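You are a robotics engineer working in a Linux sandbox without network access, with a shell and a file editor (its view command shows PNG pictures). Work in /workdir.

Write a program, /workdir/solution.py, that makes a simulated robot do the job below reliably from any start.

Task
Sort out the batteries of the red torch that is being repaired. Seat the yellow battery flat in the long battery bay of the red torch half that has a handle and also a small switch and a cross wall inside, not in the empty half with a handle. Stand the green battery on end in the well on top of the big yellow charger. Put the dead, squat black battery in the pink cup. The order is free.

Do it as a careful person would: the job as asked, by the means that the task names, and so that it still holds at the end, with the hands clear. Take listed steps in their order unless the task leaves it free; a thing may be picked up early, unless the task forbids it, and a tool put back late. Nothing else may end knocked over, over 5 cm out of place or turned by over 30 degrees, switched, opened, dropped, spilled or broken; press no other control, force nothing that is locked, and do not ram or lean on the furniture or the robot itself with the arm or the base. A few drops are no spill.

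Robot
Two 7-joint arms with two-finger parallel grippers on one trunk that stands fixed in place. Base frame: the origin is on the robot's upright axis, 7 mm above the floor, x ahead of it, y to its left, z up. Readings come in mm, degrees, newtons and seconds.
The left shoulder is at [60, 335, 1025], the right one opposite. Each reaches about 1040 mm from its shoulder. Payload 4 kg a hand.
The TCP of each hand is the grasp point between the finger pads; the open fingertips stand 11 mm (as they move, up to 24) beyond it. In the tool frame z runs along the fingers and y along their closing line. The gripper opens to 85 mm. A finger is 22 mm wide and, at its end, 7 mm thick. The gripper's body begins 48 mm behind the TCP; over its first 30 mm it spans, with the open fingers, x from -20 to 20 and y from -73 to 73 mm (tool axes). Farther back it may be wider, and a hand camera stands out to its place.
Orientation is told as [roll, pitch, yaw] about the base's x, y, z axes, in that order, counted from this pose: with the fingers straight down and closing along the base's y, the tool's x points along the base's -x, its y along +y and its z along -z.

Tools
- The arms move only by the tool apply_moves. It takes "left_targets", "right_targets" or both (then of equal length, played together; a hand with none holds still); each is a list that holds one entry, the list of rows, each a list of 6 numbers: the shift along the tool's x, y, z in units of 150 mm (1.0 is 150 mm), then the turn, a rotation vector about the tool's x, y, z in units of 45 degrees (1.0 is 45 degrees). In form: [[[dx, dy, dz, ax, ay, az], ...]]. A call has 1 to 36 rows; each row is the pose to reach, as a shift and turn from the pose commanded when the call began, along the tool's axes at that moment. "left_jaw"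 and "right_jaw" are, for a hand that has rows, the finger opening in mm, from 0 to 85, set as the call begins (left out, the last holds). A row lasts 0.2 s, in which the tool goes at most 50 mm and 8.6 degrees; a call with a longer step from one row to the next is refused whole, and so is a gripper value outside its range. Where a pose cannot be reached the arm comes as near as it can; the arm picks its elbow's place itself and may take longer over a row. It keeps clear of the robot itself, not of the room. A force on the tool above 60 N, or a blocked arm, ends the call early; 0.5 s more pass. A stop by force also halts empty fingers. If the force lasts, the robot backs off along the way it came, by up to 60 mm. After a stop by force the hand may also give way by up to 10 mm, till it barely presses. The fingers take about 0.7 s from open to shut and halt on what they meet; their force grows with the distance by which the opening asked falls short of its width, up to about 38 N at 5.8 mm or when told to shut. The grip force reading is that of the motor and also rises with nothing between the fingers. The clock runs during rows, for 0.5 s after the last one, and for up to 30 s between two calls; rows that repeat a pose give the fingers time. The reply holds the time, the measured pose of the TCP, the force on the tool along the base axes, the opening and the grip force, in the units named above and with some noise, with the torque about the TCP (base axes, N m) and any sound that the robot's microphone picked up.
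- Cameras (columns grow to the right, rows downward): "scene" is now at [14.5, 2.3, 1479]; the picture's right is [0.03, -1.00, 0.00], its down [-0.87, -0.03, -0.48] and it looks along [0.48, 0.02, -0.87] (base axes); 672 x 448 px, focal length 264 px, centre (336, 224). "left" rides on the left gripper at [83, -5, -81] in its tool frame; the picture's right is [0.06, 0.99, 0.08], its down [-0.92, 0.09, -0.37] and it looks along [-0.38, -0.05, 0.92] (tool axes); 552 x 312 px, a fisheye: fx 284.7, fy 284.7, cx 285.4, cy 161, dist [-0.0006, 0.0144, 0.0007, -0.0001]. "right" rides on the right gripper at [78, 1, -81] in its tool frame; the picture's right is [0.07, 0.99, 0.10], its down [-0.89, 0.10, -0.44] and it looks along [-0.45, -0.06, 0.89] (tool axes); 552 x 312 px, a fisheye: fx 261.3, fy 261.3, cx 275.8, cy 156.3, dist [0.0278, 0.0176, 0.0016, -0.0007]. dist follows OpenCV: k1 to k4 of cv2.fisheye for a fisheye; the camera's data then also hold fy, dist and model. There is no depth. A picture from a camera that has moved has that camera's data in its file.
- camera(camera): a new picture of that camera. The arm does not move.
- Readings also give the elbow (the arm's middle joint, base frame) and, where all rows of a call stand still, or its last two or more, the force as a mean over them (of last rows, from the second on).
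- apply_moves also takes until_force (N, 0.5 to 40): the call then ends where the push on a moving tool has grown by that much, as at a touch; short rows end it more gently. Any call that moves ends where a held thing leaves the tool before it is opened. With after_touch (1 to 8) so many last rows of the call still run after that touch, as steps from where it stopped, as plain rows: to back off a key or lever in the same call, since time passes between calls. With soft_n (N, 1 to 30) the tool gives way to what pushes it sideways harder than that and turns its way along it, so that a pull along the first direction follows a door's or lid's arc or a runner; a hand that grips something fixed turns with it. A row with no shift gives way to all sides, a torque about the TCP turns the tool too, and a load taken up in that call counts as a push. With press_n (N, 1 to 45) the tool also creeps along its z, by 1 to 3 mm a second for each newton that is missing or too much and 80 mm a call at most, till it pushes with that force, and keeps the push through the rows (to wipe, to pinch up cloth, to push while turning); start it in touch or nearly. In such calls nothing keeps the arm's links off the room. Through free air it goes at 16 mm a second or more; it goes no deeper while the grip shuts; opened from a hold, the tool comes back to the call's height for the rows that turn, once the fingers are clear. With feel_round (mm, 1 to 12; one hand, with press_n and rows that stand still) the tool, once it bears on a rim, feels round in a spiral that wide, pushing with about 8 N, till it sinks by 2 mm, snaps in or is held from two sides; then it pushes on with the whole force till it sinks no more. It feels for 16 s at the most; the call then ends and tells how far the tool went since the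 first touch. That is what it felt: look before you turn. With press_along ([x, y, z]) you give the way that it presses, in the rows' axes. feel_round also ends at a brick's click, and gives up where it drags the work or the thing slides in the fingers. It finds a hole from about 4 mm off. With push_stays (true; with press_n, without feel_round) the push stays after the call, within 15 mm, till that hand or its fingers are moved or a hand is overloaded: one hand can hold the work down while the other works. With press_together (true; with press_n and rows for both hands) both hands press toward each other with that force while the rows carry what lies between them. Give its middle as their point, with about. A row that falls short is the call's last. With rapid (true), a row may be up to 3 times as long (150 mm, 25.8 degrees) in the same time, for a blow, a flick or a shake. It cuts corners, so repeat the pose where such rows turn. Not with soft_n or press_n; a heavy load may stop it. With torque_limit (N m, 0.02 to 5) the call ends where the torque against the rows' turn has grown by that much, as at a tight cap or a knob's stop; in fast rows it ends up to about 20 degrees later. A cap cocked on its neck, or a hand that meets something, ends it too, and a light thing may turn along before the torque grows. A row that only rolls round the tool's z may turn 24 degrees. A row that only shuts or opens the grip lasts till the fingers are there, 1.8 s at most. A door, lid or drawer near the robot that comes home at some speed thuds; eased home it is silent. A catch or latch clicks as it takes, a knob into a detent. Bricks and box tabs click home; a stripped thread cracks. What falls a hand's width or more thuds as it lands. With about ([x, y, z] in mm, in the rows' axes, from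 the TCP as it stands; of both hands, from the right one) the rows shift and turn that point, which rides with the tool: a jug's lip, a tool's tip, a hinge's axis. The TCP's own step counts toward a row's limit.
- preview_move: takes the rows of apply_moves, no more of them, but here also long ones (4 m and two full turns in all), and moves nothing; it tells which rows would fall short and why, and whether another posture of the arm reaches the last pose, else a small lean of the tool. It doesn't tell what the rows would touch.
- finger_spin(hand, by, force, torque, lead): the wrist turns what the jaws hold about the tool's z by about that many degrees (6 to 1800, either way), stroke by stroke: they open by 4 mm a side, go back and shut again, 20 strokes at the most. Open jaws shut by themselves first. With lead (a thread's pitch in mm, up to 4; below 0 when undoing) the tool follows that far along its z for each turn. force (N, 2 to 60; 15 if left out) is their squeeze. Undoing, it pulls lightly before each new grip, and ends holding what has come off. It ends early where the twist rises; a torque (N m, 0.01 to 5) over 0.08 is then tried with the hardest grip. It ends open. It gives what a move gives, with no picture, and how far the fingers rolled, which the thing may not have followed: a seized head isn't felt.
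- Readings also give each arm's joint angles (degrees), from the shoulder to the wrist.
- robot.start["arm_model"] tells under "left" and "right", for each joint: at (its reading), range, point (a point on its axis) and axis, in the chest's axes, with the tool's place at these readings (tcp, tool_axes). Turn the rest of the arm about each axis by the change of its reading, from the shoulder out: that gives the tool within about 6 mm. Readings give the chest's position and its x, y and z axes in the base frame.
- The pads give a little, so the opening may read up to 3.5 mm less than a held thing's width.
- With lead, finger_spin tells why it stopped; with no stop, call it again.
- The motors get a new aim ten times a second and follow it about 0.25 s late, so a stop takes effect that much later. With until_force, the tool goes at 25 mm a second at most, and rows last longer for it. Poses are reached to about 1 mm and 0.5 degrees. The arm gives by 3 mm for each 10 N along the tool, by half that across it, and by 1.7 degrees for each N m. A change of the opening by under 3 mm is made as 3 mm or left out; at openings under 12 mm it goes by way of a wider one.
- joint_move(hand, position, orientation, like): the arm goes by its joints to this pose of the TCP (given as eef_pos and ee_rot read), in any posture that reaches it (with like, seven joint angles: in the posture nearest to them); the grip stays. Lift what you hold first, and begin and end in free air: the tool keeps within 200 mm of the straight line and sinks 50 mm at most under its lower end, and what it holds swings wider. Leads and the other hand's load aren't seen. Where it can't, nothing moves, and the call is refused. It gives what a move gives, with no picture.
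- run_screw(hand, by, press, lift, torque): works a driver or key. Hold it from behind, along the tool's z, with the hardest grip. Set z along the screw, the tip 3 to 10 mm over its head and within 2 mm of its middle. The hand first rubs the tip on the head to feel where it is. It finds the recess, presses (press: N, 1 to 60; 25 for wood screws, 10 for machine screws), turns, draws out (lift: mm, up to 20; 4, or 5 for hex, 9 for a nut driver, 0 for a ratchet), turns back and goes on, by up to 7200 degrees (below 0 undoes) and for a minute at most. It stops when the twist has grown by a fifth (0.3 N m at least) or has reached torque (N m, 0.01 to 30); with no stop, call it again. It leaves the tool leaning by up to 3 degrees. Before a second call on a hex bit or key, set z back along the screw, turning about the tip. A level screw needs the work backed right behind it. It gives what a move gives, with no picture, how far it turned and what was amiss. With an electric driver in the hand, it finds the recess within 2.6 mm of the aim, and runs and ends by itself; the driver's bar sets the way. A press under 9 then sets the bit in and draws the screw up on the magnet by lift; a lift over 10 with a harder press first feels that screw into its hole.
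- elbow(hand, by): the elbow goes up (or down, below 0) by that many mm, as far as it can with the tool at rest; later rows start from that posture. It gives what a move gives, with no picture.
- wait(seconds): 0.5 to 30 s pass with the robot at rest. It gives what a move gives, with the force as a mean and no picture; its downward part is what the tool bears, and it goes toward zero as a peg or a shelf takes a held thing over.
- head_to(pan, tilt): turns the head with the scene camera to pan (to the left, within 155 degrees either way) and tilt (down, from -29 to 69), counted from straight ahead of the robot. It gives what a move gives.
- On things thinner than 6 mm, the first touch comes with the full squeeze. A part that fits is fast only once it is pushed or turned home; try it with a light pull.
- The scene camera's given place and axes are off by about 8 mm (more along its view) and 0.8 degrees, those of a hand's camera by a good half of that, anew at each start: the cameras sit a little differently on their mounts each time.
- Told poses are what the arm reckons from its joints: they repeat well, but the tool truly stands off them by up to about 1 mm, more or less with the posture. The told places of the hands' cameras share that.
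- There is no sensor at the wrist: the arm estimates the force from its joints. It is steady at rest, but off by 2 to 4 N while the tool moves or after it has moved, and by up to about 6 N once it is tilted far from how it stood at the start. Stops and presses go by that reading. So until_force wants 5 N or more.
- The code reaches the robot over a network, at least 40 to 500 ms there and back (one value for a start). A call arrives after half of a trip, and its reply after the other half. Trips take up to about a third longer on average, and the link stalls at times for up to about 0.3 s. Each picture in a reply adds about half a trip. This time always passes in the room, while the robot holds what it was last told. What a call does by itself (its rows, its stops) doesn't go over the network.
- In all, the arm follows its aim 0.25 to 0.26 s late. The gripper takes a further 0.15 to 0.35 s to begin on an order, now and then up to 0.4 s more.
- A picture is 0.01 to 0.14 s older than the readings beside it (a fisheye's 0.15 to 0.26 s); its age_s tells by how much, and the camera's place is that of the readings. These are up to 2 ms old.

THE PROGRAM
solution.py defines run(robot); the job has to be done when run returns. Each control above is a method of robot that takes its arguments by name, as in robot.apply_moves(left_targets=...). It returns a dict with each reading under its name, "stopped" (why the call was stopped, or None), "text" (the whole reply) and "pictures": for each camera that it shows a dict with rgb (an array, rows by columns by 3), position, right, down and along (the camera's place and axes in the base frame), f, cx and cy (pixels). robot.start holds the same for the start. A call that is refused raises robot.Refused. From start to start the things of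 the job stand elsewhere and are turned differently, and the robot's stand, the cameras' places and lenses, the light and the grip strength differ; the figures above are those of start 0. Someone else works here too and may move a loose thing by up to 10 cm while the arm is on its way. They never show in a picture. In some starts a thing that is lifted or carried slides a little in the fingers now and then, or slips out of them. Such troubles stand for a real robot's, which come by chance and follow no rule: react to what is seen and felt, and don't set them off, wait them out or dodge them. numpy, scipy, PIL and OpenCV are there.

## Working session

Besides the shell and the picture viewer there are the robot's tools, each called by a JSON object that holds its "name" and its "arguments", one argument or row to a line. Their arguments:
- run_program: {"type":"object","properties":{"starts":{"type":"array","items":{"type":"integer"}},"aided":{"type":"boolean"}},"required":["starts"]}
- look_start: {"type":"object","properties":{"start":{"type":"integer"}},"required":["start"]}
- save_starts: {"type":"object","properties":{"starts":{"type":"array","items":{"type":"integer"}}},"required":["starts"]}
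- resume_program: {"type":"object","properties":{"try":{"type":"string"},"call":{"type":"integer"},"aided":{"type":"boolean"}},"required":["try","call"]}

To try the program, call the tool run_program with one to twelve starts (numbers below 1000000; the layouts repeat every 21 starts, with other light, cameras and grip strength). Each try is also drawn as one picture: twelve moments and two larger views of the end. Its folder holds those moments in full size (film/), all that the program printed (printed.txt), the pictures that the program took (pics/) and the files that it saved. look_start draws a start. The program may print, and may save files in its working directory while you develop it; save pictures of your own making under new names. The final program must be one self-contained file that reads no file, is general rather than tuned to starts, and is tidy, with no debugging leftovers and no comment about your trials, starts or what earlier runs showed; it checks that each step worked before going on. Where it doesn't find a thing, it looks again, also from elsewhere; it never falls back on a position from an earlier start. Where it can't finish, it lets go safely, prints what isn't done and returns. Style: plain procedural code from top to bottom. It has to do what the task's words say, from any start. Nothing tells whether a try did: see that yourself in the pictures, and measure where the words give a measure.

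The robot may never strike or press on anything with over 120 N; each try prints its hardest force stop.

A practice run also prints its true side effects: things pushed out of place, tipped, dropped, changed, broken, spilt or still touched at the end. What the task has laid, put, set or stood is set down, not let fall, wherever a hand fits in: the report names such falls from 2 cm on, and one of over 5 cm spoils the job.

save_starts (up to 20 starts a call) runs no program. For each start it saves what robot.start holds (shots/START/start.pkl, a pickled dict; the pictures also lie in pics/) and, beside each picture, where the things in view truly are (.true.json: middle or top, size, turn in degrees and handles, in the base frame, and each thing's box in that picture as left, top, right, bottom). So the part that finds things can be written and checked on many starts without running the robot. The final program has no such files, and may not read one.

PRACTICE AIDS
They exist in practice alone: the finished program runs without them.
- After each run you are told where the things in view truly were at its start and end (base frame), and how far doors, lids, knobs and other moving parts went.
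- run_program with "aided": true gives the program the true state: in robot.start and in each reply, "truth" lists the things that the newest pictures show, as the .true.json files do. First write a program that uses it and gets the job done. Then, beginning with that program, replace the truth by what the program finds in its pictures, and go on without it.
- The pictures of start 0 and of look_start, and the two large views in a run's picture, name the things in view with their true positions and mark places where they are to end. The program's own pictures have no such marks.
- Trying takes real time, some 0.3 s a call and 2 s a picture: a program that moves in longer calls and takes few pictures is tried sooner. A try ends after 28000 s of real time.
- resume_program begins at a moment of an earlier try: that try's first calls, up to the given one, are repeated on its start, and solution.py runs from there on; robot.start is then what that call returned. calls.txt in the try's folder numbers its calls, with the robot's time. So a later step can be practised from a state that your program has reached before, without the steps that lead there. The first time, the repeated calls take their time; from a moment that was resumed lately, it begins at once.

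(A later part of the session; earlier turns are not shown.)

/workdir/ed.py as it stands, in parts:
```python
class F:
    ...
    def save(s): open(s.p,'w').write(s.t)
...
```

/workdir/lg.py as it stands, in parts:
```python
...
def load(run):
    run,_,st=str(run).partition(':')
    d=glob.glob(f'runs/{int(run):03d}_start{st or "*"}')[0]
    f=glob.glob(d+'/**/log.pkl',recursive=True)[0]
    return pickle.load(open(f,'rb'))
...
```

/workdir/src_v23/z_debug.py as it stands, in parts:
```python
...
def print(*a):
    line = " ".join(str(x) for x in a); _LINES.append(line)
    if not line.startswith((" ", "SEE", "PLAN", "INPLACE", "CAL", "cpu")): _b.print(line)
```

View /workdir/runs/026_start76/film.png

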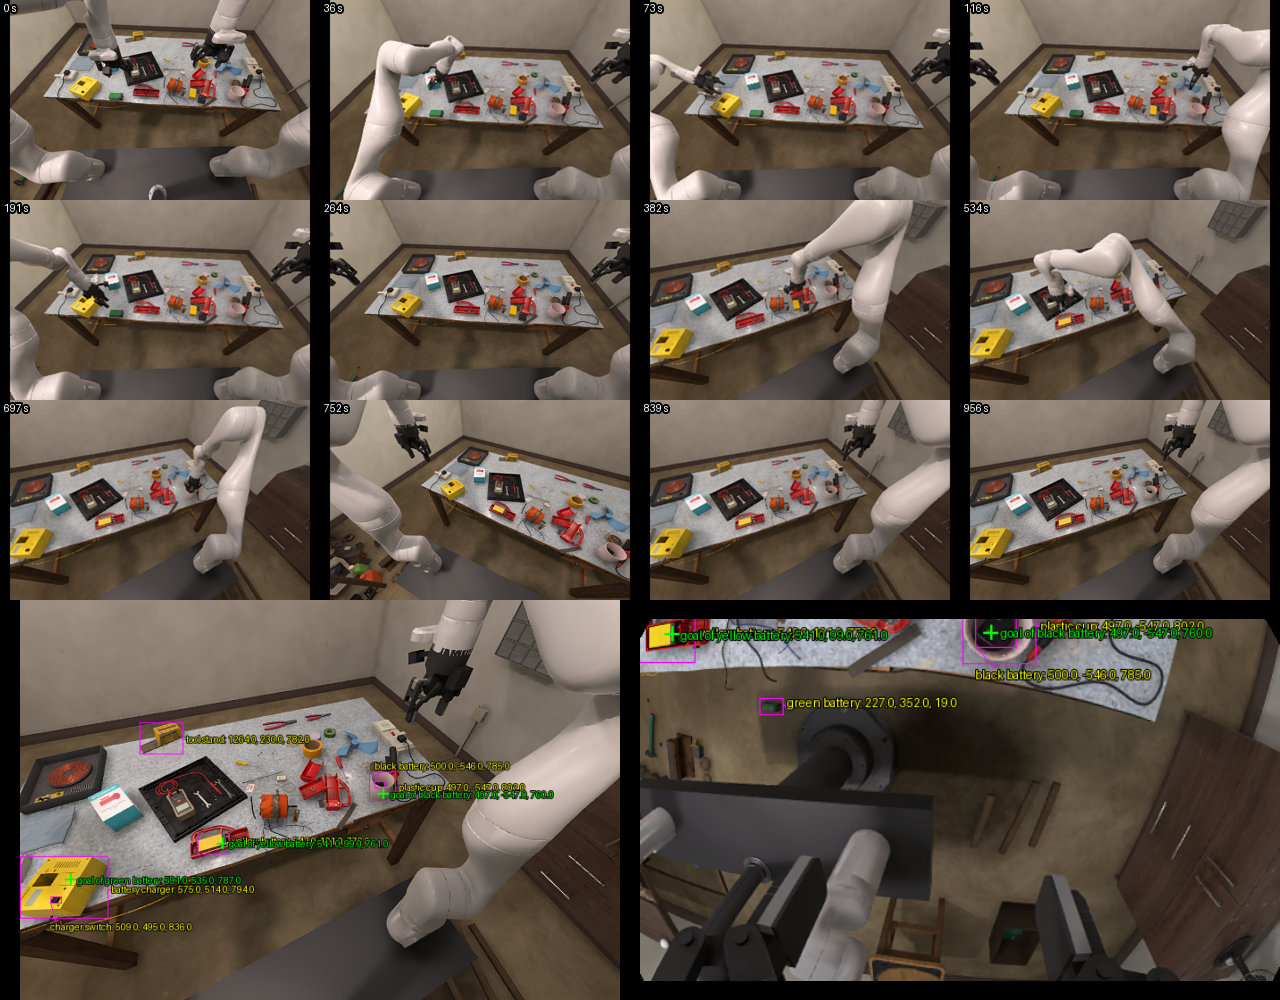

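```bash
cd /workdir && ls runs/026_start76 runs/026_start76/film; ls runs/026_start76/pics | head -80; cut -c1-260 runs/026_start76/calls.txt | head -130
```

```text
runs/026_start76:
calls.txt
film
film.png
pics
printed.txt
solution.py

runs/026_start76/film:
00_0s.png
01_36s.png
02_73s.png
03_116s.png
04_191s.png
05_264s.png
06_382s.png
07_534s.png
08_697s.png
09_752s.png
10_839s.png
11_956s.png
000_left.json
000_left.png
000_right.json
000_right.png
000_scene.json
000_scene.png
007_scene.json
007_scene.png
012_left.json
012_left.png
016_left.json
016_left.png
024_left.json
024_left.png
029_left.json
029_left.png
033_left.json
033_left.png
037_left.json
037_left.png
041_left.json
041_left.png
046_left.json
046_left.png
052_right.json
052_right.png
055_right.json
055_right.png
063_right.json
063_right.png
068_right.json
068_right.png
072_right.json
072_right.png
076_right.json
076_right.png
080_right.json
080_right.png
084_right.json
084_right.png
089_left.json
089_left.png
093_left.json
093_left.png
096_left.json
096_left.png
100_left.json
100_left.png
109_left.json
109_left.png
124_left.json
124_left.png
127_left.json
127_left.png
130_left.json
130_left.png
134_left.json
134_left.png
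137_left.json
137_left.png
140_left.json
140_left.png
146_scene.json
146_scene.png
149_scene.json
149_scene.png
152_scene.json
152_scene.png
155_left.json
155_left.png
158_left.json
158_left.png
162_left.json
162_left.png
165_left.json
165_left.png
168_left.json
168_left.png
171_left.json
171_left.png
1 6.9 s joint_move
2 14.2 s joint_move
3 15.7 s head_to
4 17.3 s wait
5 17.6 s camera
6 20.6 s joint_move
7 23.2 s joint_move
8 24.8 s wait
9 25.2 s camera
10 27.4 s joint_move
11 28.9 s wait
12 29.3 s camera
13 33.8 s joint_move
14 36.5 s joint_move
15 39.3 s joint_move
16 41.0 s apply_moves
17 42.5 s wait
18 42.9 s camera
19 44.4 s apply_moves
20 46.6 s joint_move
21 48.1 s wait
22 48.5 s camera
23 52.0 s joint_move
24 53.6 s wait
25 53.9 s camera
26 61.4 s joint_move
27 63.0 s wait
28 63.3 s camera
29 66.8 s joint_move
30 68.4 s wait
31 68.8 s camera
32 71.3 s joint_move
33 73.0 s apply_moves
34 74.6 s wait
35 74.9 s camera
36 80.9 s joint_move
37 85.3 s joint_move
38 86.9 s wait
39 87.3 s camera
40 89.5 s joint_move
41 91.1 s wait
42 91.5 s camera
43 96.2 s joint_move
44 99.0 s joint_move
45 101.8 s joint_move
46 103.4 s apply_moves
47 105.0 s wait
48 105.4 s camera
49 106.9 s apply_moves
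50 109.1 s joint_move
51 110.7 s wait
52 111.1 s camera
53 114.7 s joint_move
54 116.3 s wait
55 116.7 s camera
56 124.0 s joint_move
57 125.5 s wait
58 126.0 s camera
59 129.7 s joint_move
60 131.2 s wait
61 131.6 s camera
62 134.0 s joint_move
63 135.7 s apply_moves
64 137.2 s wait
65 137.6 s camera
66 158.2 s joint_move
67 162.4 s joint_move
68 163.9 s wait
69 164.3 s camera
70 166.5 s joint_move
71 168.2 s wait
72 168.6 s camera
73 172.4 s joint_move
74 173.9 s wait
75 174.3 s camera
76 177.0 s joint_move
77 178.6 s wait
78 178.9 s camera
79 183.3 s apply_moves
80 187.8 s joint_move
81 190.7 s joint_move
82 193.7 s joint_move
83 199.7 s apply_moves
84 201.3 s wait
85 201.7 s camera
86 206.4 s apply_moves
87 208.7 s apply_moves
88 210.9 s apply_moves
89 215.5 s joint_move
90 216.9 s wait
91 218.2 s apply_moves
92 221.1 s apply_moves
93 222.6 s joint_move
94 223.9 s joint_move
95 225.7 s joint_move
96 227.8 s joint_move
97 229.3 s wait
98 229.7 s camera
99 232.0 s joint_move
100 233.6 s wait
101 233.9 s camera
102 237.4 s joint_move
103 238.9 s wait
104 239.3 s camera
105 241.7 s joint_move
106 243.3 s wait
107 243.7 s camera
108 247.2 s joint_move
109 248.8 s wait
110 249.2 s camera
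111 251.9 s joint_move
112 253.5 s wait
113 253.9 s camera
114 257.4 s joint_move
115 260.3 s joint_move
116 261.7 s head_to
117 263.3 s wait
118 263.7 s camera
119 265.9 s head_to
120 267.4 s wait
121 267.8 s camera
122 270.4 s head_to
123 272.0 s wait
124 272.4 s camera
125 277.5 s joint_move
126 279.1 s wait
127 279.4 s camera
128 281.7 s joint_move
129 283.2 s wait
130 283.6 s camera
```

```bash
cd /workdir && cat src/c_job.py
```

```text
# ---------------------------------------------------------------- choosing grips and places

TARGETS = {"green battery": "charger", "yellow battery": "torch", "black battery": "cup"}
MOST_COST = 100  # a plan that costs more is not tried
BAY_PITCH = 13  # lifts the battery's front over the cross wall while its rear is in the bay


def up_axis(pose):
    """The index of the body axis nearest to the vertical, and its upward direction in the body frame."""
    index = int(np.argmax(abs(pose[2, :3])))
    return index, np.eye(3)[index] * np.sign(pose[2, index])


def final_poses(job, name, pose):
    """Where the battery may end, each with a cost that favours terminals toward the contacts."""
    index, up = up_axis(pose)
    if name == "green battery":
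        return [(cost, shift(z=79.5) @ turn("z", yaw) @ turn("y", pitch))
                for pitch, cost in ((90, 0), (-90, 15)) for yaw in (0, 180)]
    if name == "yellow battery" and index == 2:
        return [(cost, shift(z=20) @ turn("z", yaw) @ turn("x", 0 if up[2] > 0 else 180))
                for yaw, cost in ((0, 0), (180, 15))]
    if name == "black battery" and index != 2:
        return [(0, shift(z=27) @ turn("z", yaw) @ upright_on(up)) for yaw in range(0, 360, 30)]
    return []


def upright_on(up):
    """A turn that points this body direction upward."""
    pose = np.eye(4)
    pose[:3, :3] = np.roll(up, 1), np.cross(up, np.roll(up, 1)), up
    return pose


def interim_poses(job, name, pose):
    """Bare places close by, away from the bench's edge, where the battery can be set on another face."""
    half = SHAPES[name]["half"]
    index = 2 if up_axis(pose)[0] == 0 else 0
    rest = shift(z=half[index]) @ upright_on(np.eye(3)[index])
    options = []
    for x, y, yaw in itertools.product(*[range(-75, 76, 15)] * 2, range(0, 360, 30)):
        goal = shift(pose[0, 3] + x, pose[1, 3] + y, job["bench"]) @ turn("z", yaw) @ rest
        foot = patch(goal, -half - 7, half + 7)
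        foot = foot[foot[:, 2] < job["bench"] - 6] + (0, 0, 7)
        own = (abs(carry(inv(pose), foot + (0, 0, 10))) < half + 3).all(1)
        bare = np.max([resample(likeness(pic, "bench"), project(pic, foot)[None])[0] for pic in job["views"][name]], 0)
        cost = 25 * np.mean((1 - bare) * ~own) + np.hypot(x, y) / 50 + max(0, 85 - on_bench(job, goal[:, 3])) / 7
        options.append((cost + crowding(job, foot + (0, 0, 10), name) / 5, yaw, goal))
    options.sort(key=lambda option: option[0])
    return [(cost, goal) for yaw in range(0, 360, 30) for cost, _, goal in [o for o in options if o[1] == yaw][:3]]


def grips(name, pose, goal):
    """Tool poses in the battery's frame from which it can be both taken up and put down, with cost and width."""
    half = SHAPES[name]["half"]
    (first, up), (second, later_up) = up_axis(pose), up_axis(goal)
    if up @ later_up < 0:
        return
    for closing, side in itertools.product({1, 2} - {first, second}, (1, -1)):
        frame = np.eye(4)
        frame[:3, 1], frame[:3, 2] = side * np.eye(3)[closing], up
        frame[:3, 0] = np.cross(frame[:3, 1], up)
        if first != second:
            corner = shift(*(up + later_up) * (half - (19, 13, 12)))
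            for lean in range(15, 76, 5):
                tilt = turn("y", lean * (later_up @ frame[:3, 0]))
                grip = corner @ frame @ tilt @ UPRIGHT @ shift(z=-10)
                end_on = name != "black battery" and grip[0, 0] * grip[0, 3] > 0  # the camera would see just the end
                yield (lean / 15 - 3) ** 2 + 30 * end_on, grip, 2 * half[closing]
        else:
            depth = {"yellow battery": 19, "black battery": 13, "green battery": 28}[name]
            tilts = [0] if name == "black battery" else range(-35, 26, 5)
            for along, tilt in itertools.product((0, 14, -14, 28, -28) if name == "yellow battery" else [0], tilts):
                rearward = max(0, -along * goal[0, 0])  # that end goes down first, and the fingers must clear the wall
                tips = up * (half[first] - depth + 11 * np.sin(np.radians(abs(tilt))) + rearward / 5) + (along, 0, 0)
                grip = shift(*tips) @ frame @ turn("y", tilt) @ UPRIGHT @ shift(z=-fingertip(2 * half[closing]))
                yield (tilt / 15) ** 2 + abs(along) / 2 + (frame[0, 0] < -0.5), grip, 2 * half[closing]


def tipped(ahead, lift, pitch):
    """In the torch's frame, a move of the seated battery's lower rear edge and a turn that raises its front."""
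    return shift(ahead - 47.5, 0, lift + 5) @ turn("y", -pitch) @ shift(47.5, 0, -5)


def awkwardness(job, hand, tool, rise, opening, name):
    """A cost for coming down to a tool pose, from the arm's limits, the things around and earlier failures."""
    local = hand_points(opening)
    points = carry(tool, local)
    headroom = points[local[:, 2] < -40, 2].min() - job["bench"]
    cost = strain(hand, tool, rise)[0] + crowding(job, points, name) + max(0, 28 - headroom) / 4
    for blocked in job["blocked"]:
        change = shift(z=-20) @ inv(blocked) @ tool @ shift(z=20)
        cost += max(0, 30 - norm(change[:3, 3]) - 25 * norm(change[[0, 2], 1]) - 15 * norm(change[:2, 2]))
    return cost


def choose_plan(job, name, target):
    """The cheapest hand, grip and goal; with no target the goal is on the bench."""
    pose = job["things"][name]["pose"]
    base = job["things"][target]["pose"] if target else np.eye(4)
    height = {"torch": TRAVEL_HEIGHT, "charger": 105, "cup": 110}.get(target, 50)
    ends = {"torch": [(shift(z=8), height), (tipped(0, 8, BAY_PITCH), 25)], "cup": [(shift(z=60), height)]}
    best = {"cost": MOST_COST}
    for goal_cost, goal in (final_poses if target else interim_poses)(job, name, pose):
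        stations = [(pose, height)] + [(base @ end @ goal, rise) for end, rise in ends.get(target, [(shift(), height)])]
        for (grip_cost, grip, width), hand in itertools.product(grips(name, pose, goal), HANDS):
            if target == "cup" and width > 40:  # jaws that wide jam in the cup
                continue
            cost = goal_cost + grip_cost
            if target is None:  # the place is free to choose, so leave the jaws ample room to open
                cost += 2 * crowding(job, carry(goal @ grip, hand_points(width + 20)), name)
            for station, rise in stations:
                if cost < best["cost"]:
                    cost += awkwardness(job, hand, station @ grip, rise, width + 10, name)
            if cost < best["cost"]:
                best = {"cost": cost, "hand": hand, "grip": grip, "width": width, "goal": goal}
    return dict(best, name=name, target=target, height=height) if "hand" in best else None


# ---------------------------------------------------------------- taking up and putting down

def still_there(job, pic, name):
    """Checks a thing's pose against a picture from close by and corrects it. False if it seems to have been moved."""
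    thing, best = job["things"][name], (0.0, None)
    for x, y in ((0, 0), (4, 0), (-4, 0), (0, 4), (0, -4)):
        pose, _, hits = fit_edges([pic], name, shift(x, y) @ thing["pose"], [2, 2, 1, 0, 0, 1, 0],
                                  scale=thing["scale"])
        if share_of(hits) > best[0] + 0.05 and max(apart(pose, thing["pose"])) < 8:
            best = share_of(hits), pose
    if best[0] > 0.5:
        remember(job, name, best[1], thing["scale"])
        return True
    doubted, job["doubted"][name] = job["doubted"].get(name), thing["pose"]
    return doubted is not None and apart(doubted, thing["pose"])[0] < 4  # it has since been found there again


def holds(job, plan):
    """True while the jaws stand at the battery's width; a lost one is next sought under the hand."""
    hand = plan["hand"]
    if hand in job["held"] and job["reply"]["stopped"]:
        job["reply"] = job["robot"].wait(seconds=0.5)
    if hand in job["held"] and abs(opening_of(job, hand) - plan["width"]) > 5:
        print(f"The {plan['name']} slipped out of the fingers.")
        remember(job, plan["name"], tool_pose(job, hand) @ job["held"].pop(hand)[1], 1.0)
    return hand in job["held"]


def measure_hold(job, plan, pic):
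    """Finds how the battery now sits between the fingers, where it may have slid or swung."""
    name, hold = job["held"][plan["hand"]]
    tool, pads = tool_pose(job, plan["hand"]), shift(z=12)
    freedom = [5, 2, 5, 0.3, 5, 0.3, 0]
    best = 0, hold
    for drop, angle in itertools.product((0, 6), (0, -12, 12, -25, 25, -45, 45)):
        start = shift(z=-drop) @ tool @ pads @ turn("y", angle) @ inv(pads) @ hold
        pose, _, hits = fit_edges([pic], name, start, freedom, tool[:3, :3], job["things"][name]["scale"], search=12)
        distance, angle = apart(pose, tool @ hold)
        merit = (hits.sum() - 0.5 * (~hits).sum()) * (1 - distance / 150 - angle / 150)
        if merit > best[0] and (abs(carry(inv(pose) @ tool, (0, 0, 12))) < SHAPES[name]["half"] + 10).all():
            best = merit, inv(tool) @ pose
    job["held"][plan["hand"]] = name, best[1]


def take_up(job, plan):
    name, hand, grip = plan["name"], plan["hand"], plan["grip"]
    tool = job["things"][name]["pose"] @ grip
    top = carry(job["things"][name]["pose"], corners(*SHAPES[name]["bounds"]))[:, 2].max()
    if travel(job, hand, raised(tool, hand_points(plan["width"]), top + 25), jaw=plan["width"] + 14):
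        if not still_there(job, take_picture(job, hand), name):
            return False
        tool = job["things"][name]["pose"] @ grip
        if lower(job, hand, tool, 8) or apart(tool, tool_pose(job, hand))[0] < 3:
            set_jaw(job, hand, 0)
            if abs(opening_of(job, hand) - plan["width"]) < 4:
                job["held"][hand] = name, inv(grip)
                job["taken from"] = job["things"][name]["pose"]
                return True
            set_jaw(job, hand, plan["width"] + 14)
    job["blocked"].append(tool)
    return False


def tool_for(job, plan, pose):
    """The tool pose that brings the held battery to this pose."""
    return pose @ inv(job["held"][plan["hand"]][1])


def goal_of(job, plan):
    return job["things"][plan["target"]]["pose"] @ plan["goal"] if plan["target"] else plan["goal"]


def bring_over(job, plan, lift):
    """Carries the battery to this height over its goal, checking there how it sits and where the goal is."""
    hand, target = plan["hand"], plan["target"]
    for _ in range(4):
        arrived = travel(job, hand, tool_for(job, plan, shift(z=lift) @ goal_of(job, plan)), plan["height"])
        if not holds(job, plan) or not arrived:
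            return False
        pic = take_picture(job, hand)
        if plan["name"] != "black battery":  # which has room to spare wherever it goes
            measure_hold(job, plan, pic)
        hide_load(job, hand, pic)
        there = target is None or still_there(job, pic, target)
        if not there and not (locate(job, target) and holds(job, plan)):
            return False
        tool = tool_for(job, plan, shift(z=lift) @ goal_of(job, plan))
        if awkwardness(job, hand, tool, 0, plan["width"], plan["name"]) > MOST_COST:
            return False
        if there:
            return go(job, hand, tool) and holds(job, plan)
    return False


def height_left(job, plan):
    """How far the held battery is still above its goal."""
    return (tool_pose(job, plan["hand"]) @ job["held"][plan["hand"]][1])[2, 3] - goal_of(job, plan)[2, 3]


def let_go(job, plan, wider):
    hand = plan["hand"]
    set_jaw(job, hand, opening_of(job, hand) + wider)
    name, hold = job["held"].pop(hand)
    remember(job, name, tool_pose(job, hand) @ hold, job["things"][name]["scale"])


def put_on_bench(job, plan):
    if bring_over(job, plan, 25):
        lower(job, plan["hand"], tool_for(job, plan, shift(z=-3) @ goal_of(job, plan)), 6)
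    if not holds(job, plan):
        return False
    if apart(tool_pose(job, plan["hand"]), tool_for(job, plan, goal_of(job, plan)))[0] > 12:
        job["blocked"].append(tool_for(job, plan, goal_of(job, plan)))
        return False
    let_go(job, plan, 14)
    return True


def turn_over(job, plan):
    """Sets the battery down on another face, by way of the upright, so that the wrist does not sweep round."""
    halfway = between(job["aim"][plan["hand"]], tool_for(job, plan, plan["goal"]), [0.6])[0]
    return travel(job, plan["hand"], shift(z=65) @ halfway, plan["height"]) and put_on_bench(job, plan)


def put_in_well(job, plan):
    """Lowers the battery into the well; where it meets the rim, the hand feels round for the opening."""
    hand = plan["hand"]
    for _ in range(3):
        if not bring_over(job, plan, 68):
            return False
        lower(job, hand, tool_for(job, plan, shift(z=-3) @ goal_of(job, plan)), 7)
        if holds(job, plan) and height_left(job, plan) >= 12:
            aim = job["aim"][hand]
            follow(job, hand, [aim] * 10, press_n=8, feel_round=6, press_along=(-aim[2, :3]).tolist())
        if not holds(job, plan):
            return False
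        if height_left(job, plan) < 12:
            let_go(job, plan, 16)
            return go(job, hand, shift(z=15) @ job["aim"][hand] @ shift(z=-35))
        go(job, hand, shift(z=68 - height_left(job, plan)) @ job["aim"][hand], 10)
    return False


def put_in_cup(job, plan):
    """Lowers the battery as far as the fingers fit into the cup, and narrows them before they come out."""
    hand = plan["hand"]
    for _ in range(3):
        if not bring_over(job, plan, 105):
            return False
        tool = tool_for(job, plan, goal_of(job, plan))
        rim = job["bench"] + 90 * job["things"]["cup"]["scale"]
        tool[2, 3] = max(tool[2, 3], rim - 34 + fingertip(plan["width"]))
        lower(job, hand, tool, 6)
        if not holds(job, plan):
            return False
        if height_left(job, plan) < 35:
            let_go(job, plan, 3.5)
            go(job, hand, shift(z=5) @ job["aim"][hand], 5)
            set_jaw(job, hand, 20)
            if opening_of(job, hand) > 26:
                set_jaw(job, hand, plan["width"] + 5)
            return go(job, hand, shift(z=50) @ job["aim"][hand], 10)
        go(job, hand, shift(z=105 - height_left(job, plan)) @ job["aim"][hand], 10)
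    return False


def put_in_bay(job, plan):
    """Sets the rear end in ahead of the low rib, draws it back to the rib, then lowers the front and presses."""
    hand = plan["hand"]
    for offset in (0, -2, 2):
        if not bring_over(job, plan, 40):
            return False
        torch = job["things"]["torch"]["pose"] @ shift(offset)
        steps = (3.5, 28, BAY_PITCH), (3.5, 2.5, BAY_PITCH), (-2, 2.5, BAY_PITCH), (-2, 2, 0)
        above, ahead, back, level = (tool_for(job, plan, torch @ tipped(*step) @ plan["goal"]) for step in steps)
        if go(job, hand, above) and lower(job, hand, ahead, 6) and go(job, hand, back, 2):
            lower(job, hand, level, 6)
        if not holds(job, plan):
            return False
        if height_left(job, plan) < 13:
            go(job, hand, shift(z=1.5) @ job["aim"][hand])
            let_go(job, plan, 8)
            go(job, hand, shift(z=35) @ job["aim"][hand], 10)
            return press_home(job, hand)
        go(job, hand, shift(z=25) @ job["aim"][hand], 10)
    return False


def press_home(job, hand):
    """Presses the yellow battery down between rib and contact springs with the shut fingers."""
    set_jaw(job, hand, 0)
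    tips = carry(job["aim"][hand], [(-11, 0, fingertip(0)), (11, 0, fingertip(0))])
    spot = carry(job["things"]["torch"]["pose"], (15, 0, 35))
    touch = shift(*(spot - (*tips.mean(0)[:2], tips[:, 2].min()))) @ job["aim"][hand]
    go(job, hand, shift(z=18) @ touch)
    lower(job, hand, shift(z=-7) @ touch, 15)
    return go(job, hand, shift(z=30) @ touch)


def put_back(job, plan):
    """Sets a battery that is still in the hand down where it was taken from."""
    if holds(job, plan):
        hand, back = plan["hand"], dict(plan, target=None, goal=job["taken from"])
        if not put_on_bench(job, back) and holds(job, back):
            lower(job, hand, shift(z=-height_left(job, back) - 3) @ job["aim"][hand], 6)
            let_go(job, back, 14)


# ---------------------------------------------------------------- the job

def sits_right(job, name, pose):
    """Whether a battery in this pose lies flat in the bay, stands in the well or is in the cup."""
    local = abs(job["things"][TARGETS[name]]["inverse"] @ pose)
    x, y, z = local[:3, 3]
    if name == "yellow battery":
        return x < 4 and y < 6 and abs(z - 20) < 2.5 and local[2, 2] > np.cos(np.radians(3)) and local[0, 0] > 0.98
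    if name == "green battery":
        return x < 9 and y < 9 and abs(z - 79.5) < 6 and local[2, 0] > np.cos(np.radians(12))
    return np.hypot(x, y) < 25 and z < 45


def is_in_place(job, name):
    """Judges from the latest views of its target whether a battery is where it belongs."""
    target = TARGETS[name]
    pics, base = job["views"][target], job["things"][target]["pose"]
    if target == "cup":
        return colour_at(pics, "black", patch(base, (-10, -10, 36), (10, 10, 36))) > 0.5
    if target == "torch":
        plays, freedom, rim = [shift(y=y) for y in (0, 3, -3)], [3, 3, 5, 6, 6, 4, 0], 28
    else:
        plays = [shift(0, y, 32) @ turn("y", lean) @ shift(z=-32) for y in (0, 3, -3) for lean in (0, 4, -4, 7, -7)]
        freedom, rim = [4, 4, 8, 2, 2, 8, 0], 80
    for play, (_, goal) in itertools.product(plays, final_poses(job, name, np.eye(4))):
        pose, _, hits = fit_edges(pics, name, base @ play @ goal, freedom, above=job["bench"] + rim)
        if share_of(hits) > 0.6 and sits_right(job, name, pose):
            remember(job, name, pose, 1.0)
            return True
    return False


def sort_battery(job, name):
    """Looks, plans, takes up and puts down, again and again till the battery is seen in its place."""
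    target = TARGETS[name]
    put = {"charger": put_in_well, "cup": put_in_cup, "torch": put_in_bay, None: turn_over}
    for attempts_left in range(7, -1, -1):
        if not locate(job, target):
            print(f"The {target} is not to be found.")
            return False
        if is_in_place(job, name):
            return True
        if not attempts_left:
            break
        if not locate(job, name):
            print(f"The {name} is not to be found.")
            return False
        if sits_right(job, name, job["things"][name]["pose"]):
            return True
        map_clutter(job, job["survey"] + job["views"][target] + job["views"][name])
        plan = choose_plan(job, name, target) or choose_plan(job, name, None)
        if plan is None:
            print(f"No hand can take the {name} where it lies.")
            return False
        try:
            if take_up(job, plan):
                put[plan["target"]](job, plan)
        finally:
            put_back(job, plan)
    return False


def run(robot):
    job = {"robot": robot, "reply": robot.start, "bench": ROUGH_BENCH, "things": {}, "views": {}, "held": {},
           "doubted": {}, "blocked": [], "at work": set(HANDS),
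           "fix": {camera: np.zeros(6) for camera in (*HANDS, "scene")}}
    job["aim"] = {hand: tool_pose(job, hand) for hand in HANDS}
    done = dict.fromkeys(TARGETS, False)
    try:
        job["scene"] = view_scene(job)
        if calibrate(job):
            for name in 2 * list(TARGETS):  # the second round makes sure that all is still in place
                done[name] = sort_battery(job, name)
        else:
            print("The bench was not recognised.")
        for hand in sorted(job["at work"]):
            park(job, hand)
    except robot.Refused as refusal:
        print("The robot refused a move:", refusal)
    for name, target in TARGETS.items():
        print("Done:" if done[name] else "Not done:", f"the {name} into the {target}.")
```

```bash
cd /workdir && cat src/b_motion.py
```

```text
# ---------------------------------------------------------------- moving the arms

HANDS = ("left", "right")
SHOULDERS = {"left": np.array([60.0, 335.0, 1025.0]), "right": np.array([60.0, -335.0, 1025.0])}
SIDES = {"left": 1, "right": -1}
UPPER_ARM, FOREARM, HAND_LENGTH = 421, 314, 310
UPRIGHT = turn("x", 180)  # fingers down, camera toward +x
TRAVEL_HEIGHT = 135  # over the bench; the tallest things on it are lower
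ROUGH_BENCH = 760.0  # only aims the first views, from which the bench's height is then measured


def tool_pose(job, hand):
    reply = job["reply"]
    return shift(*reply[hand + "_eef_pos"]) @ turn("xyz", reply[hand + "_ee_rot"]) @ turn("y", 180)


def opening_of(job, hand):
    return job["reply"][hand + "_grip_width"]


def hand_points(opening):
    """Points on the outside of fingers, linkage, body, camera and wrist, in the tool frame."""
    tip, pad = fingertip(opening), opening / 2
    rings = [(11, pad + 7, tip), (11, pad + 14, tip - 18), (14, pad + 22, tip - 36), (18, pad + 32, tip - 52),
             (20, 72, -80), (37, 37, -110), (45, 35, -150), (45, 35, -210), (48, 48, -310)]
    rings = np.vstack([rings, np.add(rings[1:], rings[:-1]) / 2])
    bulges = [(x, y, z) for x, z in ((-52, -85), (93, -84), (100, -107)) for y in (-16, 16)]
    return np.vstack([rings * (i, j, 1) for i in (-1, 1) for j in (-1, 1)] + [bulges])


def moving_points(job, hand):
    """The hand's points together with those of the battery in it."""
    points = hand_points(opening_of(job, hand))
    if hand in job["held"]:
        name, hold = job["held"][hand]
        points = np.vstack([points, carry(hold, corners(*SHAPES[name]["bounds"]))])
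    return points


def pose_at(hand, joints):
    """The tool pose at these joint angles."""
    j = np.multiply(joints, [-SIDES[hand], 1, SIDES[hand], 1, SIDES[hand], 1, SIDES[hand]])
    elbow = shift(*SHOULDERS[hand]) @ turn("ZYZ", j[:3]) @ shift(z=UPPER_ARM) @ turn("y", j[3])
    return elbow @ shift(z=FOREARM) @ turn("ZYZ", j[4:] + (0, 0, 180)) @ shift(z=HAND_LENGTH)


def joints_for(hand, pose, twist):
    """Joint angles with the elbow up and the upper arm so far twisted that reach the pose, or point toward it."""
    side = SIDES[hand]
    wrist = pose[:3, 3] - HAND_LENGTH * pose[:3, 2] - SHOULDERS[hand]
    bend = np.arccos(np.clip((wrist @ wrist - UPPER_ARM ** 2 - FOREARM ** 2) / (2 * UPPER_ARM * FOREARM), -1, 1))
    ahead, aside = FOREARM * np.sin(bend) * np.array([np.cos(np.radians(twist)), side * np.sin(np.radians(twist))])
    out = np.sqrt(max(0, wrist[:2] @ wrist[:2] - aside ** 2))
    yaw = heading(wrist) - heading((out, aside))
    lean = heading((wrist[2], out)) - heading((UPPER_ARM + FOREARM * np.cos(bend), ahead))
    axes = (turn("ZYZ", [yaw, lean, side * twist]) @ turn("y", np.degrees(bend))).T @ pose
    return np.array([-side * yaw, lean, twist, np.degrees(bend), side * heading(axes[:, 2]),
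                     heading((axes[2, 2], norm(axes[:2, 2]))), -side * heading(axes[2])])


def strain(hand, tool, rise):
    """A cost for coming down this far to a tool pose near the limits of the arm, and the best twist for it."""
    options = []
    for twist in (0, 20, -20, 40, -40):
        low, high = joints_for(hand, tool, twist), joints_for(hand, shift(z=rise) @ tool, twist)
        cost = (twist / 35) ** 2 + max(0, abs(high - low).max() / 30 - 1) ** 2
        for _, _, _, bend, first, middle, last in (abs(low), abs(high)):
            beyond = ((50 - bend) / 15, (bend - 125) / 8, (middle - 95) / 10, (30 - middle) / 10,
                      (first - 110) / 25, (last - 130) / 25)
            cost += sum(max(0, b) ** 2 for b in beyond) / 2 + last / 400
            if not 16 < bend < 141 or middle > 114 or max(first, last) > 170:
                cost = np.inf
        options.append((cost, twist))
        if cost < 0.5:
            break
    return min(options, key=lambda option: option[0])


def between(a, b, shares):
    """Poses on the straight way from a to b."""
    swing = np.radians(rotvec(inv(a) @ b))
    poses = [shift(*(s * (b - a)[:3, 3])) @ a for s in shares]
    for pose, s in zip(poses, shares):
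        pose[:3, :3] = a[:3, :3] @ cv2.Rodrigues(s * swing)[0]
    return poses


def note_arrival(job, hand, goal):
    """Keeps track of the pose that the hand is told to hold. True if it came to the goal."""
    reached = tool_pose(job, hand)
    distance, angle = apart(goal, reached)
    arrived = not job["reply"]["stopped"] and distance < 8 and angle < 3
    job["aim"][hand] = between(goal, reached, [0.4 if distance < 1.5 else 0.8])[0] if arrived else reached
    return arrived


def follow(job, hand, poses, **options):
    steps = [inv(job["aim"][hand]) @ pose for pose in poses]
    options[hand + "_targets"] = [[np.r_[step[:3, 3] / 150, rotvec(step) / 45].tolist() for step in steps]]
    job["reply"] = job["robot"].apply_moves(**options)
    return note_arrival(job, hand, poses[-1])


def go(job, hand, goal, step=30):
    """A straight move that starts and stops gently."""
    distance, angle = apart(job["aim"][hand], goal)
    s = np.linspace(0, 1, min(35, int(1.5 * max(distance / step, angle / 8)) + 2))[1:]
    return follow(job, hand, between(job["aim"][hand], goal, s * s * (3 - 2 * s)) + [goal])


def lower(job, hand, goal, force):
    """Goes slowly to the goal. False if the hand or its load meets something on the way."""
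    distance, angle = apart(job["aim"][hand], goal)
    shares = np.linspace(0, 1, min(37, int(max(distance / 3, angle / 1.5)) + 2))[1:]
    return follow(job, hand, between(job["aim"][hand], goal, shares), until_force=force)


def set_jaw(job, hand, opening):
    return follow(job, hand, [job["aim"][hand]] * 5, **{hand + "_jaw": float(opening)})


def raised(pose, points, z):
    """The pose, lifted till none of the points that ride on it is under z."""
    return shift(z=max(0, z - carry(pose, points)[:, 2].min())) @ pose


def waypoints(hand, start, end, points, z, depth=3):
    """Joint angles to pass on the way, so that the tool keeps near the straight line and above z."""
    def lowest(joints):
        return carry(pose_at(hand, joints), points)[:, 2].min()

    mean = (start + end) / 2
    middle = pose_at(hand, mean)
    middle[:, 3] = (pose_at(hand, start) + pose_at(hand, end))[:, 3] / 2
    straight = apart(pose_at(hand, mean), middle)[0] < 50
    if depth == 0 or (straight and min(map(lowest, np.linspace(start, end, 7)[1:-1])) > z - 10):
        return []
    joints = mean + wrap(joints_for(hand, raised(middle, points, z), mean[2]) - mean)
    joints[3:] = np.clip(joints[3:], (20, -170, 5, -170), (140, 170, 112, 170))
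    while lowest(joints) < z - 3 and joints[1] > 0:
        joints[1] -= 0.5
    return (waypoints(hand, start, joints, points, z, depth - 1) + [joints]
            + waypoints(hand, joints, end, points, z, depth - 1))


def joints_of(job, hand):
    return np.array(job["reply"][hand + "_joint angles"])


def swing(job, hand, goal, joints):
    """Goes to the goal in this posture; if the robot refuses that, by straight moves along the same way."""
    angles = Rotation.from_matrix((goal @ turn("y", 180))[:3, :3]).as_euler("xyz", degrees=True)
    try:
        job["reply"] = job["robot"].joint_move(hand=hand, position=goal[:3, 3].tolist(), orientation=angles.tolist(),
                                               like=joints.tolist())
    except job["robot"].Refused:
        start = joints_of(job, hand)
        stops = np.linspace(start, joints, int(abs(joints - start).max() / 40) + 2)[1:-1]
        return all(go(job, hand, stop) for stop in [pose_at(hand, stop) for stop in stops] + [goal])
    return note_arrival(job, hand, goal)


def cross(job, hand, goal, height, jaw=None):
    """Rises, sets the jaws, swings over to the goal with hand and load this high above the bench, and sinks."""
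    z = job["bench"] + height
    first = raised(job["aim"][hand], moving_points(job, hand), z)
    if first[2, 3] > job["aim"][hand][2, 3] + 3 and not go(job, hand, first) and job["reply"]["stopped"]:
        return False
    if jaw is not None and abs(jaw - opening_of(job, hand)) > 3:
        set_jaw(job, hand, jaw)
    points = moving_points(job, hand)
    last = raised(goal, points, z)
    rise = last[2, 3] - goal[2, 3]
    end = joints_for(hand, last, strain(hand, goal, rise)[1])
    for joints in waypoints(hand, joints_of(job, hand), end, points, z):
        if not swing(job, hand, pose_at(hand, joints), joints) and job["reply"]["stopped"]:
            return False
    return swing(job, hand, last, end) and (rise < 1 or lower(job, hand, goal, 12))


def park(job, hand):
    """Takes a hand up and aside, out of the view of the head camera."""
    cross(job, hand, shift(380, 500 * SIDES[hand], 1190) @ UPRIGHT, TRAVEL_HEIGHT)
    job["at work"].discard(hand)


def travel(job, hand, goal, height=TRAVEL_HEIGHT, jaw=None):
    """Moves a hand across the bench, after taking the other one out of its way."""
    for other in job["at work"] - {hand}:
        park(job, other)
    job["at work"].add(hand)
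    return cross(job, hand, goal, height, jaw)


# ---------------------------------------------------------------- looking round

def take_picture(job, camera):
    job["reply"] = job["robot"].wait(seconds=0.7)
    pic = develop(job["robot"].camera(camera=camera)["pictures"][camera], job["fix"][camera])
    if camera in HANDS:
        hide_fingers(pic, tool_pose(job, camera), opening_of(job, camera))
    return pic


def hide_load(job, hand, pic):
    if hand in job["held"]:
        name, hold = job["held"][hand]
        half = SHAPES[name]["half"] + 2.5
        paint(pic["open"], project(pic, patch(tool_pose(job, hand) @ hold, -half, half)), 0)


def view_pose(hand, spot, height, aside=0.0, yaw=0.0, tilt=-19.0):
    """A tool pose from which the hand's camera, this high over the spot, has the spot in view."""
    facing = shift(*spot) @ turn("z", heading(spot - SHOULDERS[hand]) + yaw)
    camera = facing @ shift(height * np.tan(np.radians(tilt + 19)), aside, height)
    return camera @ turn("y", tilt) @ UPRIGHT @ shift(-80, 0, 81)


def view_spot(job, hand, spot, height):
    """Two pictures from above, from the left and the right of a spot; wider apart to see past a load."""
    spot = np.array([spot[0], spot[1], job["bench"]])
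    aside, height = (130, height + 70) if hand in job["held"] else (45, height)
    pics = []
    for side in (1, -1):
        travel(job, hand, view_pose(hand, spot, height, side * aside), jaw=None if hand in job["held"] else 85)
        pics.append(take_picture(job, hand))
        hide_load(job, hand, pics[-1])
    return pics


def view_scene(job, pan=0.0):
    for hand in sorted(job["at work"] - set(job["held"])):
        park(job, hand)
    job["reply"] = job["robot"].head_to(pan=pan, tilt=50.0)
    return take_picture(job, "scene")


def find_bench(job):
    """Finds the bench in the head camera's picture, as a grid of points and the bare ones among them."""
    grid = plan_grid((700, 0), job["bench"], 1200, 8)
    bare = (resample(likeness(job["scene"], "bench"), project(job["scene"], grid)) > 0.5).astype(np.uint8)
    labels = cv2.connectedComponents(cv2.morphologyEx(bare, cv2.MORPH_OPEN, np.ones((3, 3), np.uint8)))[1]
    votes = np.bincount(labels[(abs(grid[..., 0] - 700) < 150) & (abs(grid[..., 1]) < 500)], minlength=2)
    bare = np.isin(labels, 1 + np.flatnonzero(votes[1:] >= 0.1 * votes[1:].max()))
    job["outline"] = cv2.convexHull(grid[bare][:, :2].astype(np.float32))
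    return grid, bare


def calibrate(job):
    """Views a bare part of the bench from all sides with each hand, to learn its height and the cameras' mounts."""
    sides = [(-50, 0, -19), (50, 0, -19), (0, 85, -48), (0, 85, -19), (0, 70, 8),
             (0, -70, 8), (0, -85, -19), (0, -85, -48)]
    grid, bare = find_bench(job)
    bareness = cv2.GaussianBlur(cv2.erode(bare.astype(np.float32), np.ones((3, 3))), (0, 0), 10)
    views = [[], []]
    for _ in range(2):
        for hand, pics in zip(HANDS, views):
            ahead, aside = np.moveaxis(grid - SHOULDERS[hand], 2, 0)[:2]
            handy = (abs(np.hypot(ahead, aside) - 590) < 50) & (abs(aside) < 250)
            spot = grid[handy][bareness[handy].argmax()]
            bareness[norm(grid - spot, axis=2) < 100] = 0
            for side in sides:
                travel(job, hand, view_pose(hand, spot, 270, *side), TRAVEL_HEIGHT + 15)
                pics.append(take_picture(job, hand))
        job["bench"], matches = solve_mounts(views, rough_bench_height([pics[:2] for pics in views]))
        if matches > 150:
            job["survey"] = views[0] + views[1] + [job["scene"]]
            return True
    return False


def map_clutter(job, pics):
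    """Finds, over each spot of the bench that no known thing takes, the level above which it was seen to be free."""
    grid, bare = find_bench(job)
    inside = np.zeros(bare.shape, np.uint8)
    paint(inside, np.argwhere(bare)[:, ::-1], 1)
    inside = cv2.erode(inside, np.ones((11, 11), np.uint8))
    for name, thing in job["things"].items():
        low, high = SHAPES[name]["bounds"]
        paint(inside, (carry(thing["pose"], corners(np.subtract(low, 8), np.add(high, 8))) - grid[0, 0])[:, :2] / 8, 0)
    clear = [cv2.erode(likeness(pic, "bench") * pic["open"], np.ones((2, 2), np.uint8)) for pic in pics]
    heights = np.zeros(bare.shape, np.float32)
    for level in range(10, 120, 10):
        free = sum(resample(image, project(pic, grid + (0, 0, level))) for pic, image in zip(pics, clear))
        heights[(free < 1.2) & (inside > 0) & (heights == level - 10)] = level
    margins = [cv2.getStructuringElement(cv2.MORPH_ELLIPSE, (size, size)) for size in (1, 3, 5, 7)]
    job["heights"] = np.dstack([cv2.dilate(heights, margin) for margin in margins])
    job["heights origin"] = grid[0, 0, :2]


def on_bench(job, point):
    """How far a point lies inside the bench's outline."""
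    return cv2.pointPolygonTest(job["outline"], (float(point[0]), float(point[1])), True)


def depth_in(job, name, points):
    """How far each point lies inside the box round a known thing."""
    low, high = SHAPES[name]["bounds"]
    local = carry(job["things"][name]["inverse"], points)
    return np.minimum(local - low, high - local).min(1)


def crowding(job, points, but):
    """A cost for points that reach into known things, or come near room that was not seen to be free."""
    heights = resample(job["heights"], ((points[:, :2] - job["heights origin"]) / 8)[None])[0]
    cost = np.clip(heights + job["bench"] - points[:, 2:], 0, 40).mean(1).sum() / 40
    cost += 5 * np.clip(job["bench"] + 3 - points[:, 2], 0, 10).sum()
    return cost + sum(np.clip(depth_in(job, name, points) + 3, 0, 10).sum() for name in job["things"] if name != but)


def face_right_way(pics, name, pose):
    """Of the poses that give the same outline, the one that puts cap, terminals or well where they are seen."""
    if name == "charger":
        options = [pose @ shift(-5, -25) @ turn("z", yaw) @ shift(5, 25) for yaw in (0, 180)]
        merits = [-brightness_at(pics, patch(p, (-14, -21, 75), (14, 21, 75))) for p in options]
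    elif name == "black battery" and abs(pose[2, 2]) > 0.7:
        options = [pose @ turn("z", yaw) for yaw in (0, 90, 180, 270)]
        merits = [colour_at(pics, "red", patch(p, (12, 12, 17), (17, 18, 17))) for p in options]
    elif name in ("green battery", "yellow battery") and abs(pose[2, 0]) < 0.7:
        axis = "z" if abs(pose[2, 2]) > abs(pose[2, 1]) else "y"
        options = [pose, pose @ shift(-16.6) @ turn(axis, 180)]
        caps = [patch(p, (34, -15, -12), (41, 15, 12)) for p in options]
        caps = [cap[cap[:, 2] >= np.percentile(cap[:, 2], 85) - 0.01] for cap in caps]
        merits = [colour_at(pics, "black", cap) - brightness_at(pics, cap) for cap in caps]
    else:
        return pose
    return options[np.argmax(np.nan_to_num(merits, nan=-0.5))]


def is_right_thing(job, pics, name, pose):
    """Tells the torch half with the switch from the empty one, and other batteries from parts of the charger."""
    if name == "torch":
        return colour_at(pics, "red", patch(pose, (82, -9, 20), (90, -1, 20))) < 0.5
    if name in ("yellow battery", "black battery") and "charger" in job["things"]:
        return depth_in(job, "charger", pose[None, :3, 3])[0] < 0
    return True


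def recognise(job, pics, name, spot, guess=None):
    """The best fit of the thing near a spot: how good it is, its pose and its scale."""
    levels = [job["bench"]]
    if name == "green battery" and norm(job["things"]["charger"]["pose"][:2, 3] - spot[:2]) < 130:
        levels.append(job["bench"] + 75)
    starts = [match for pic in pics for level in levels for match in outline_matches(pic, name, level, spot, 130, 3)]
    starts = sorted(starts, key=lambda entry: -entry[0])
    starts = [entry for entry in starts if entry[0] > 0.35 and on_bench(job, entry[1][:, 3]) > -15][:6]
    if guess is not None:
        starts.append((0.6, guess))
    best = 0.0, None, 1.0
    for cover, start in starts:
        pose, _, _ = fit_edges(pics, name, start, [10, 10, 0, 0, 0, 10, 0])
        pose = face_right_way(pics, name, pose)
        pose, scale, hits = fit_edges(pics, name, pose, [5, 5, 0, 0, 0, 5, 1.5], search=4)
        share = share_of(hits)
        if share < 0.75 and "battery" in name and cover > 0.5:
            leaning, _, hits = fit_edges(pics, name, pose, [10, 10, 20, 25, 25, 10, 0], search=12)
            lowest = carry(leaning, SHAPES[name]["solids"][0])[:, 2].min()
            if share_of(hits) - 0.15 > share and lowest > job["bench"] - 4:
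                pose, scale, share = face_right_way(pics, name, leaning), 1.0, share_of(hits) - 0.15
        merit = 0.7 * share + 0.3 * cover - 4 * max(0, abs(scale - 1) - 0.04)
        if merit > best[0] and is_right_thing(job, pics, name, pose):
            best = merit, pose, scale
    return best


def remember(job, name, pose, scale):
    job["things"][name] = {"pose": pose, "inverse": inv(pose), "scale": scale}


def spots_to_search(job, name, last):
    """Where the thing was last, then where the head camera sees its like, then the bench bit by bit."""
    def nearest_first(spots):
        spots = [spot for spot in spots if on_bench(job, spot) > -15
                 and min(norm((spot - shoulder)[:2]) for shoulder in SHOULDERS.values()) < 830]
        return spots if last is None else sorted(spots, key=lambda spot: norm(spot - last[:3, 3]))

    if last is not None:
        yield last[:3, 3]
    for pan in (None, 0.0, 25.0, -25.0):
        scene = job["scene"] if pan is None else view_scene(job, pan)
        matches = outline_matches(scene, name, job["bench"], (600, 0), 850, 40 if name == "black battery" else 6)
        yield from nearest_first(pose[:3, 3] for cover, pose in matches if cover > 0.35)[:1 if pan is None else 6]
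    yield from nearest_first(np.array([x, y, job["bench"]]) for x in (600, 760) for y in range(-700, 701, 200))


def locate(job, name):
    """Finds a thing and measures its pose from close by. False if it is nowhere to be seen."""
    last = job["things"].pop(name, {}).get("pose")
    height = 310 if name in ("charger", "cup") else 265
    searched, needed = [], 0.6
    for spot in spots_to_search(job, name, last):
        if any(norm(spot[:2] - old[:2]) < 50 for old in searched):
            continue
        for _ in range(2):
            searched.append(spot)
            hand = next(iter(job["held"]), "left" if spot[1] > 0 else "right")
            pics = view_spot(job, hand, spot, height)
            merit, pose, scale = recognise(job, pics, name, spot, last)
            if merit < 0.3:
                break
            if merit > needed and norm(pose[:2, 3] - spot[:2]) < 70:
                remember(job, name, pose, scale)
                job["views"][name] = pics
                return True
            spot = pose[:3, 3]
        needed = 0.67 if name == "black battery" else 0.6  # many other things are black
    return False
```

```bash
cd /workdir && python3 -c "
from PIL import Image
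import json
n=['100_left','109_left','124_left','127_left']
im=Image.new('RGB',(1104,624))
for i,k in enumerate(n):
    im.paste(Image.open(f'runs/026_start76/pics/{k}.png'),((i%2)*552,(i//2)*312))
    j=json.load(open(f'runs/026_start76/pics/{k}.json')); print(k,{a:j[a] for a in ('position','along','right') if a in j})
im.save('/tmp/v76.png')
"; cat runs/026_start76/printed.txt
```

```text
100_left {'position': [503.9, 284.1, 1021.4], 'along': [-0.1117, 0.0307, -0.9933], 'right': [-0.118, -0.9929, -0.0174]}
109_left {'position': [512.9, 308.2, 947.8], 'along': [0.0242, -0.1682, -0.9854], 'right': [-0.9865, 0.1558, -0.0509]}
124_left {'position': [573.2, 575.6, 1066.5], 'along': [-0.1115, -0.01, -0.9937], 'right': [0.2534, -0.9672, -0.0187]}
127_left {'position': [605.7, 491.8, 1066.6], 'along': [-0.1162, -0.012, -0.9932], 'right': [0.253, -0.9673, -0.0179]}
The green battery slipped out of the fingers.
The green battery is not to be found.
The black battery slipped out of the fingers.
The green battery is not to be found.
Not done: the green battery into the charger.
Done: the yellow battery into the torch.
Done: the black battery into the cup.
```

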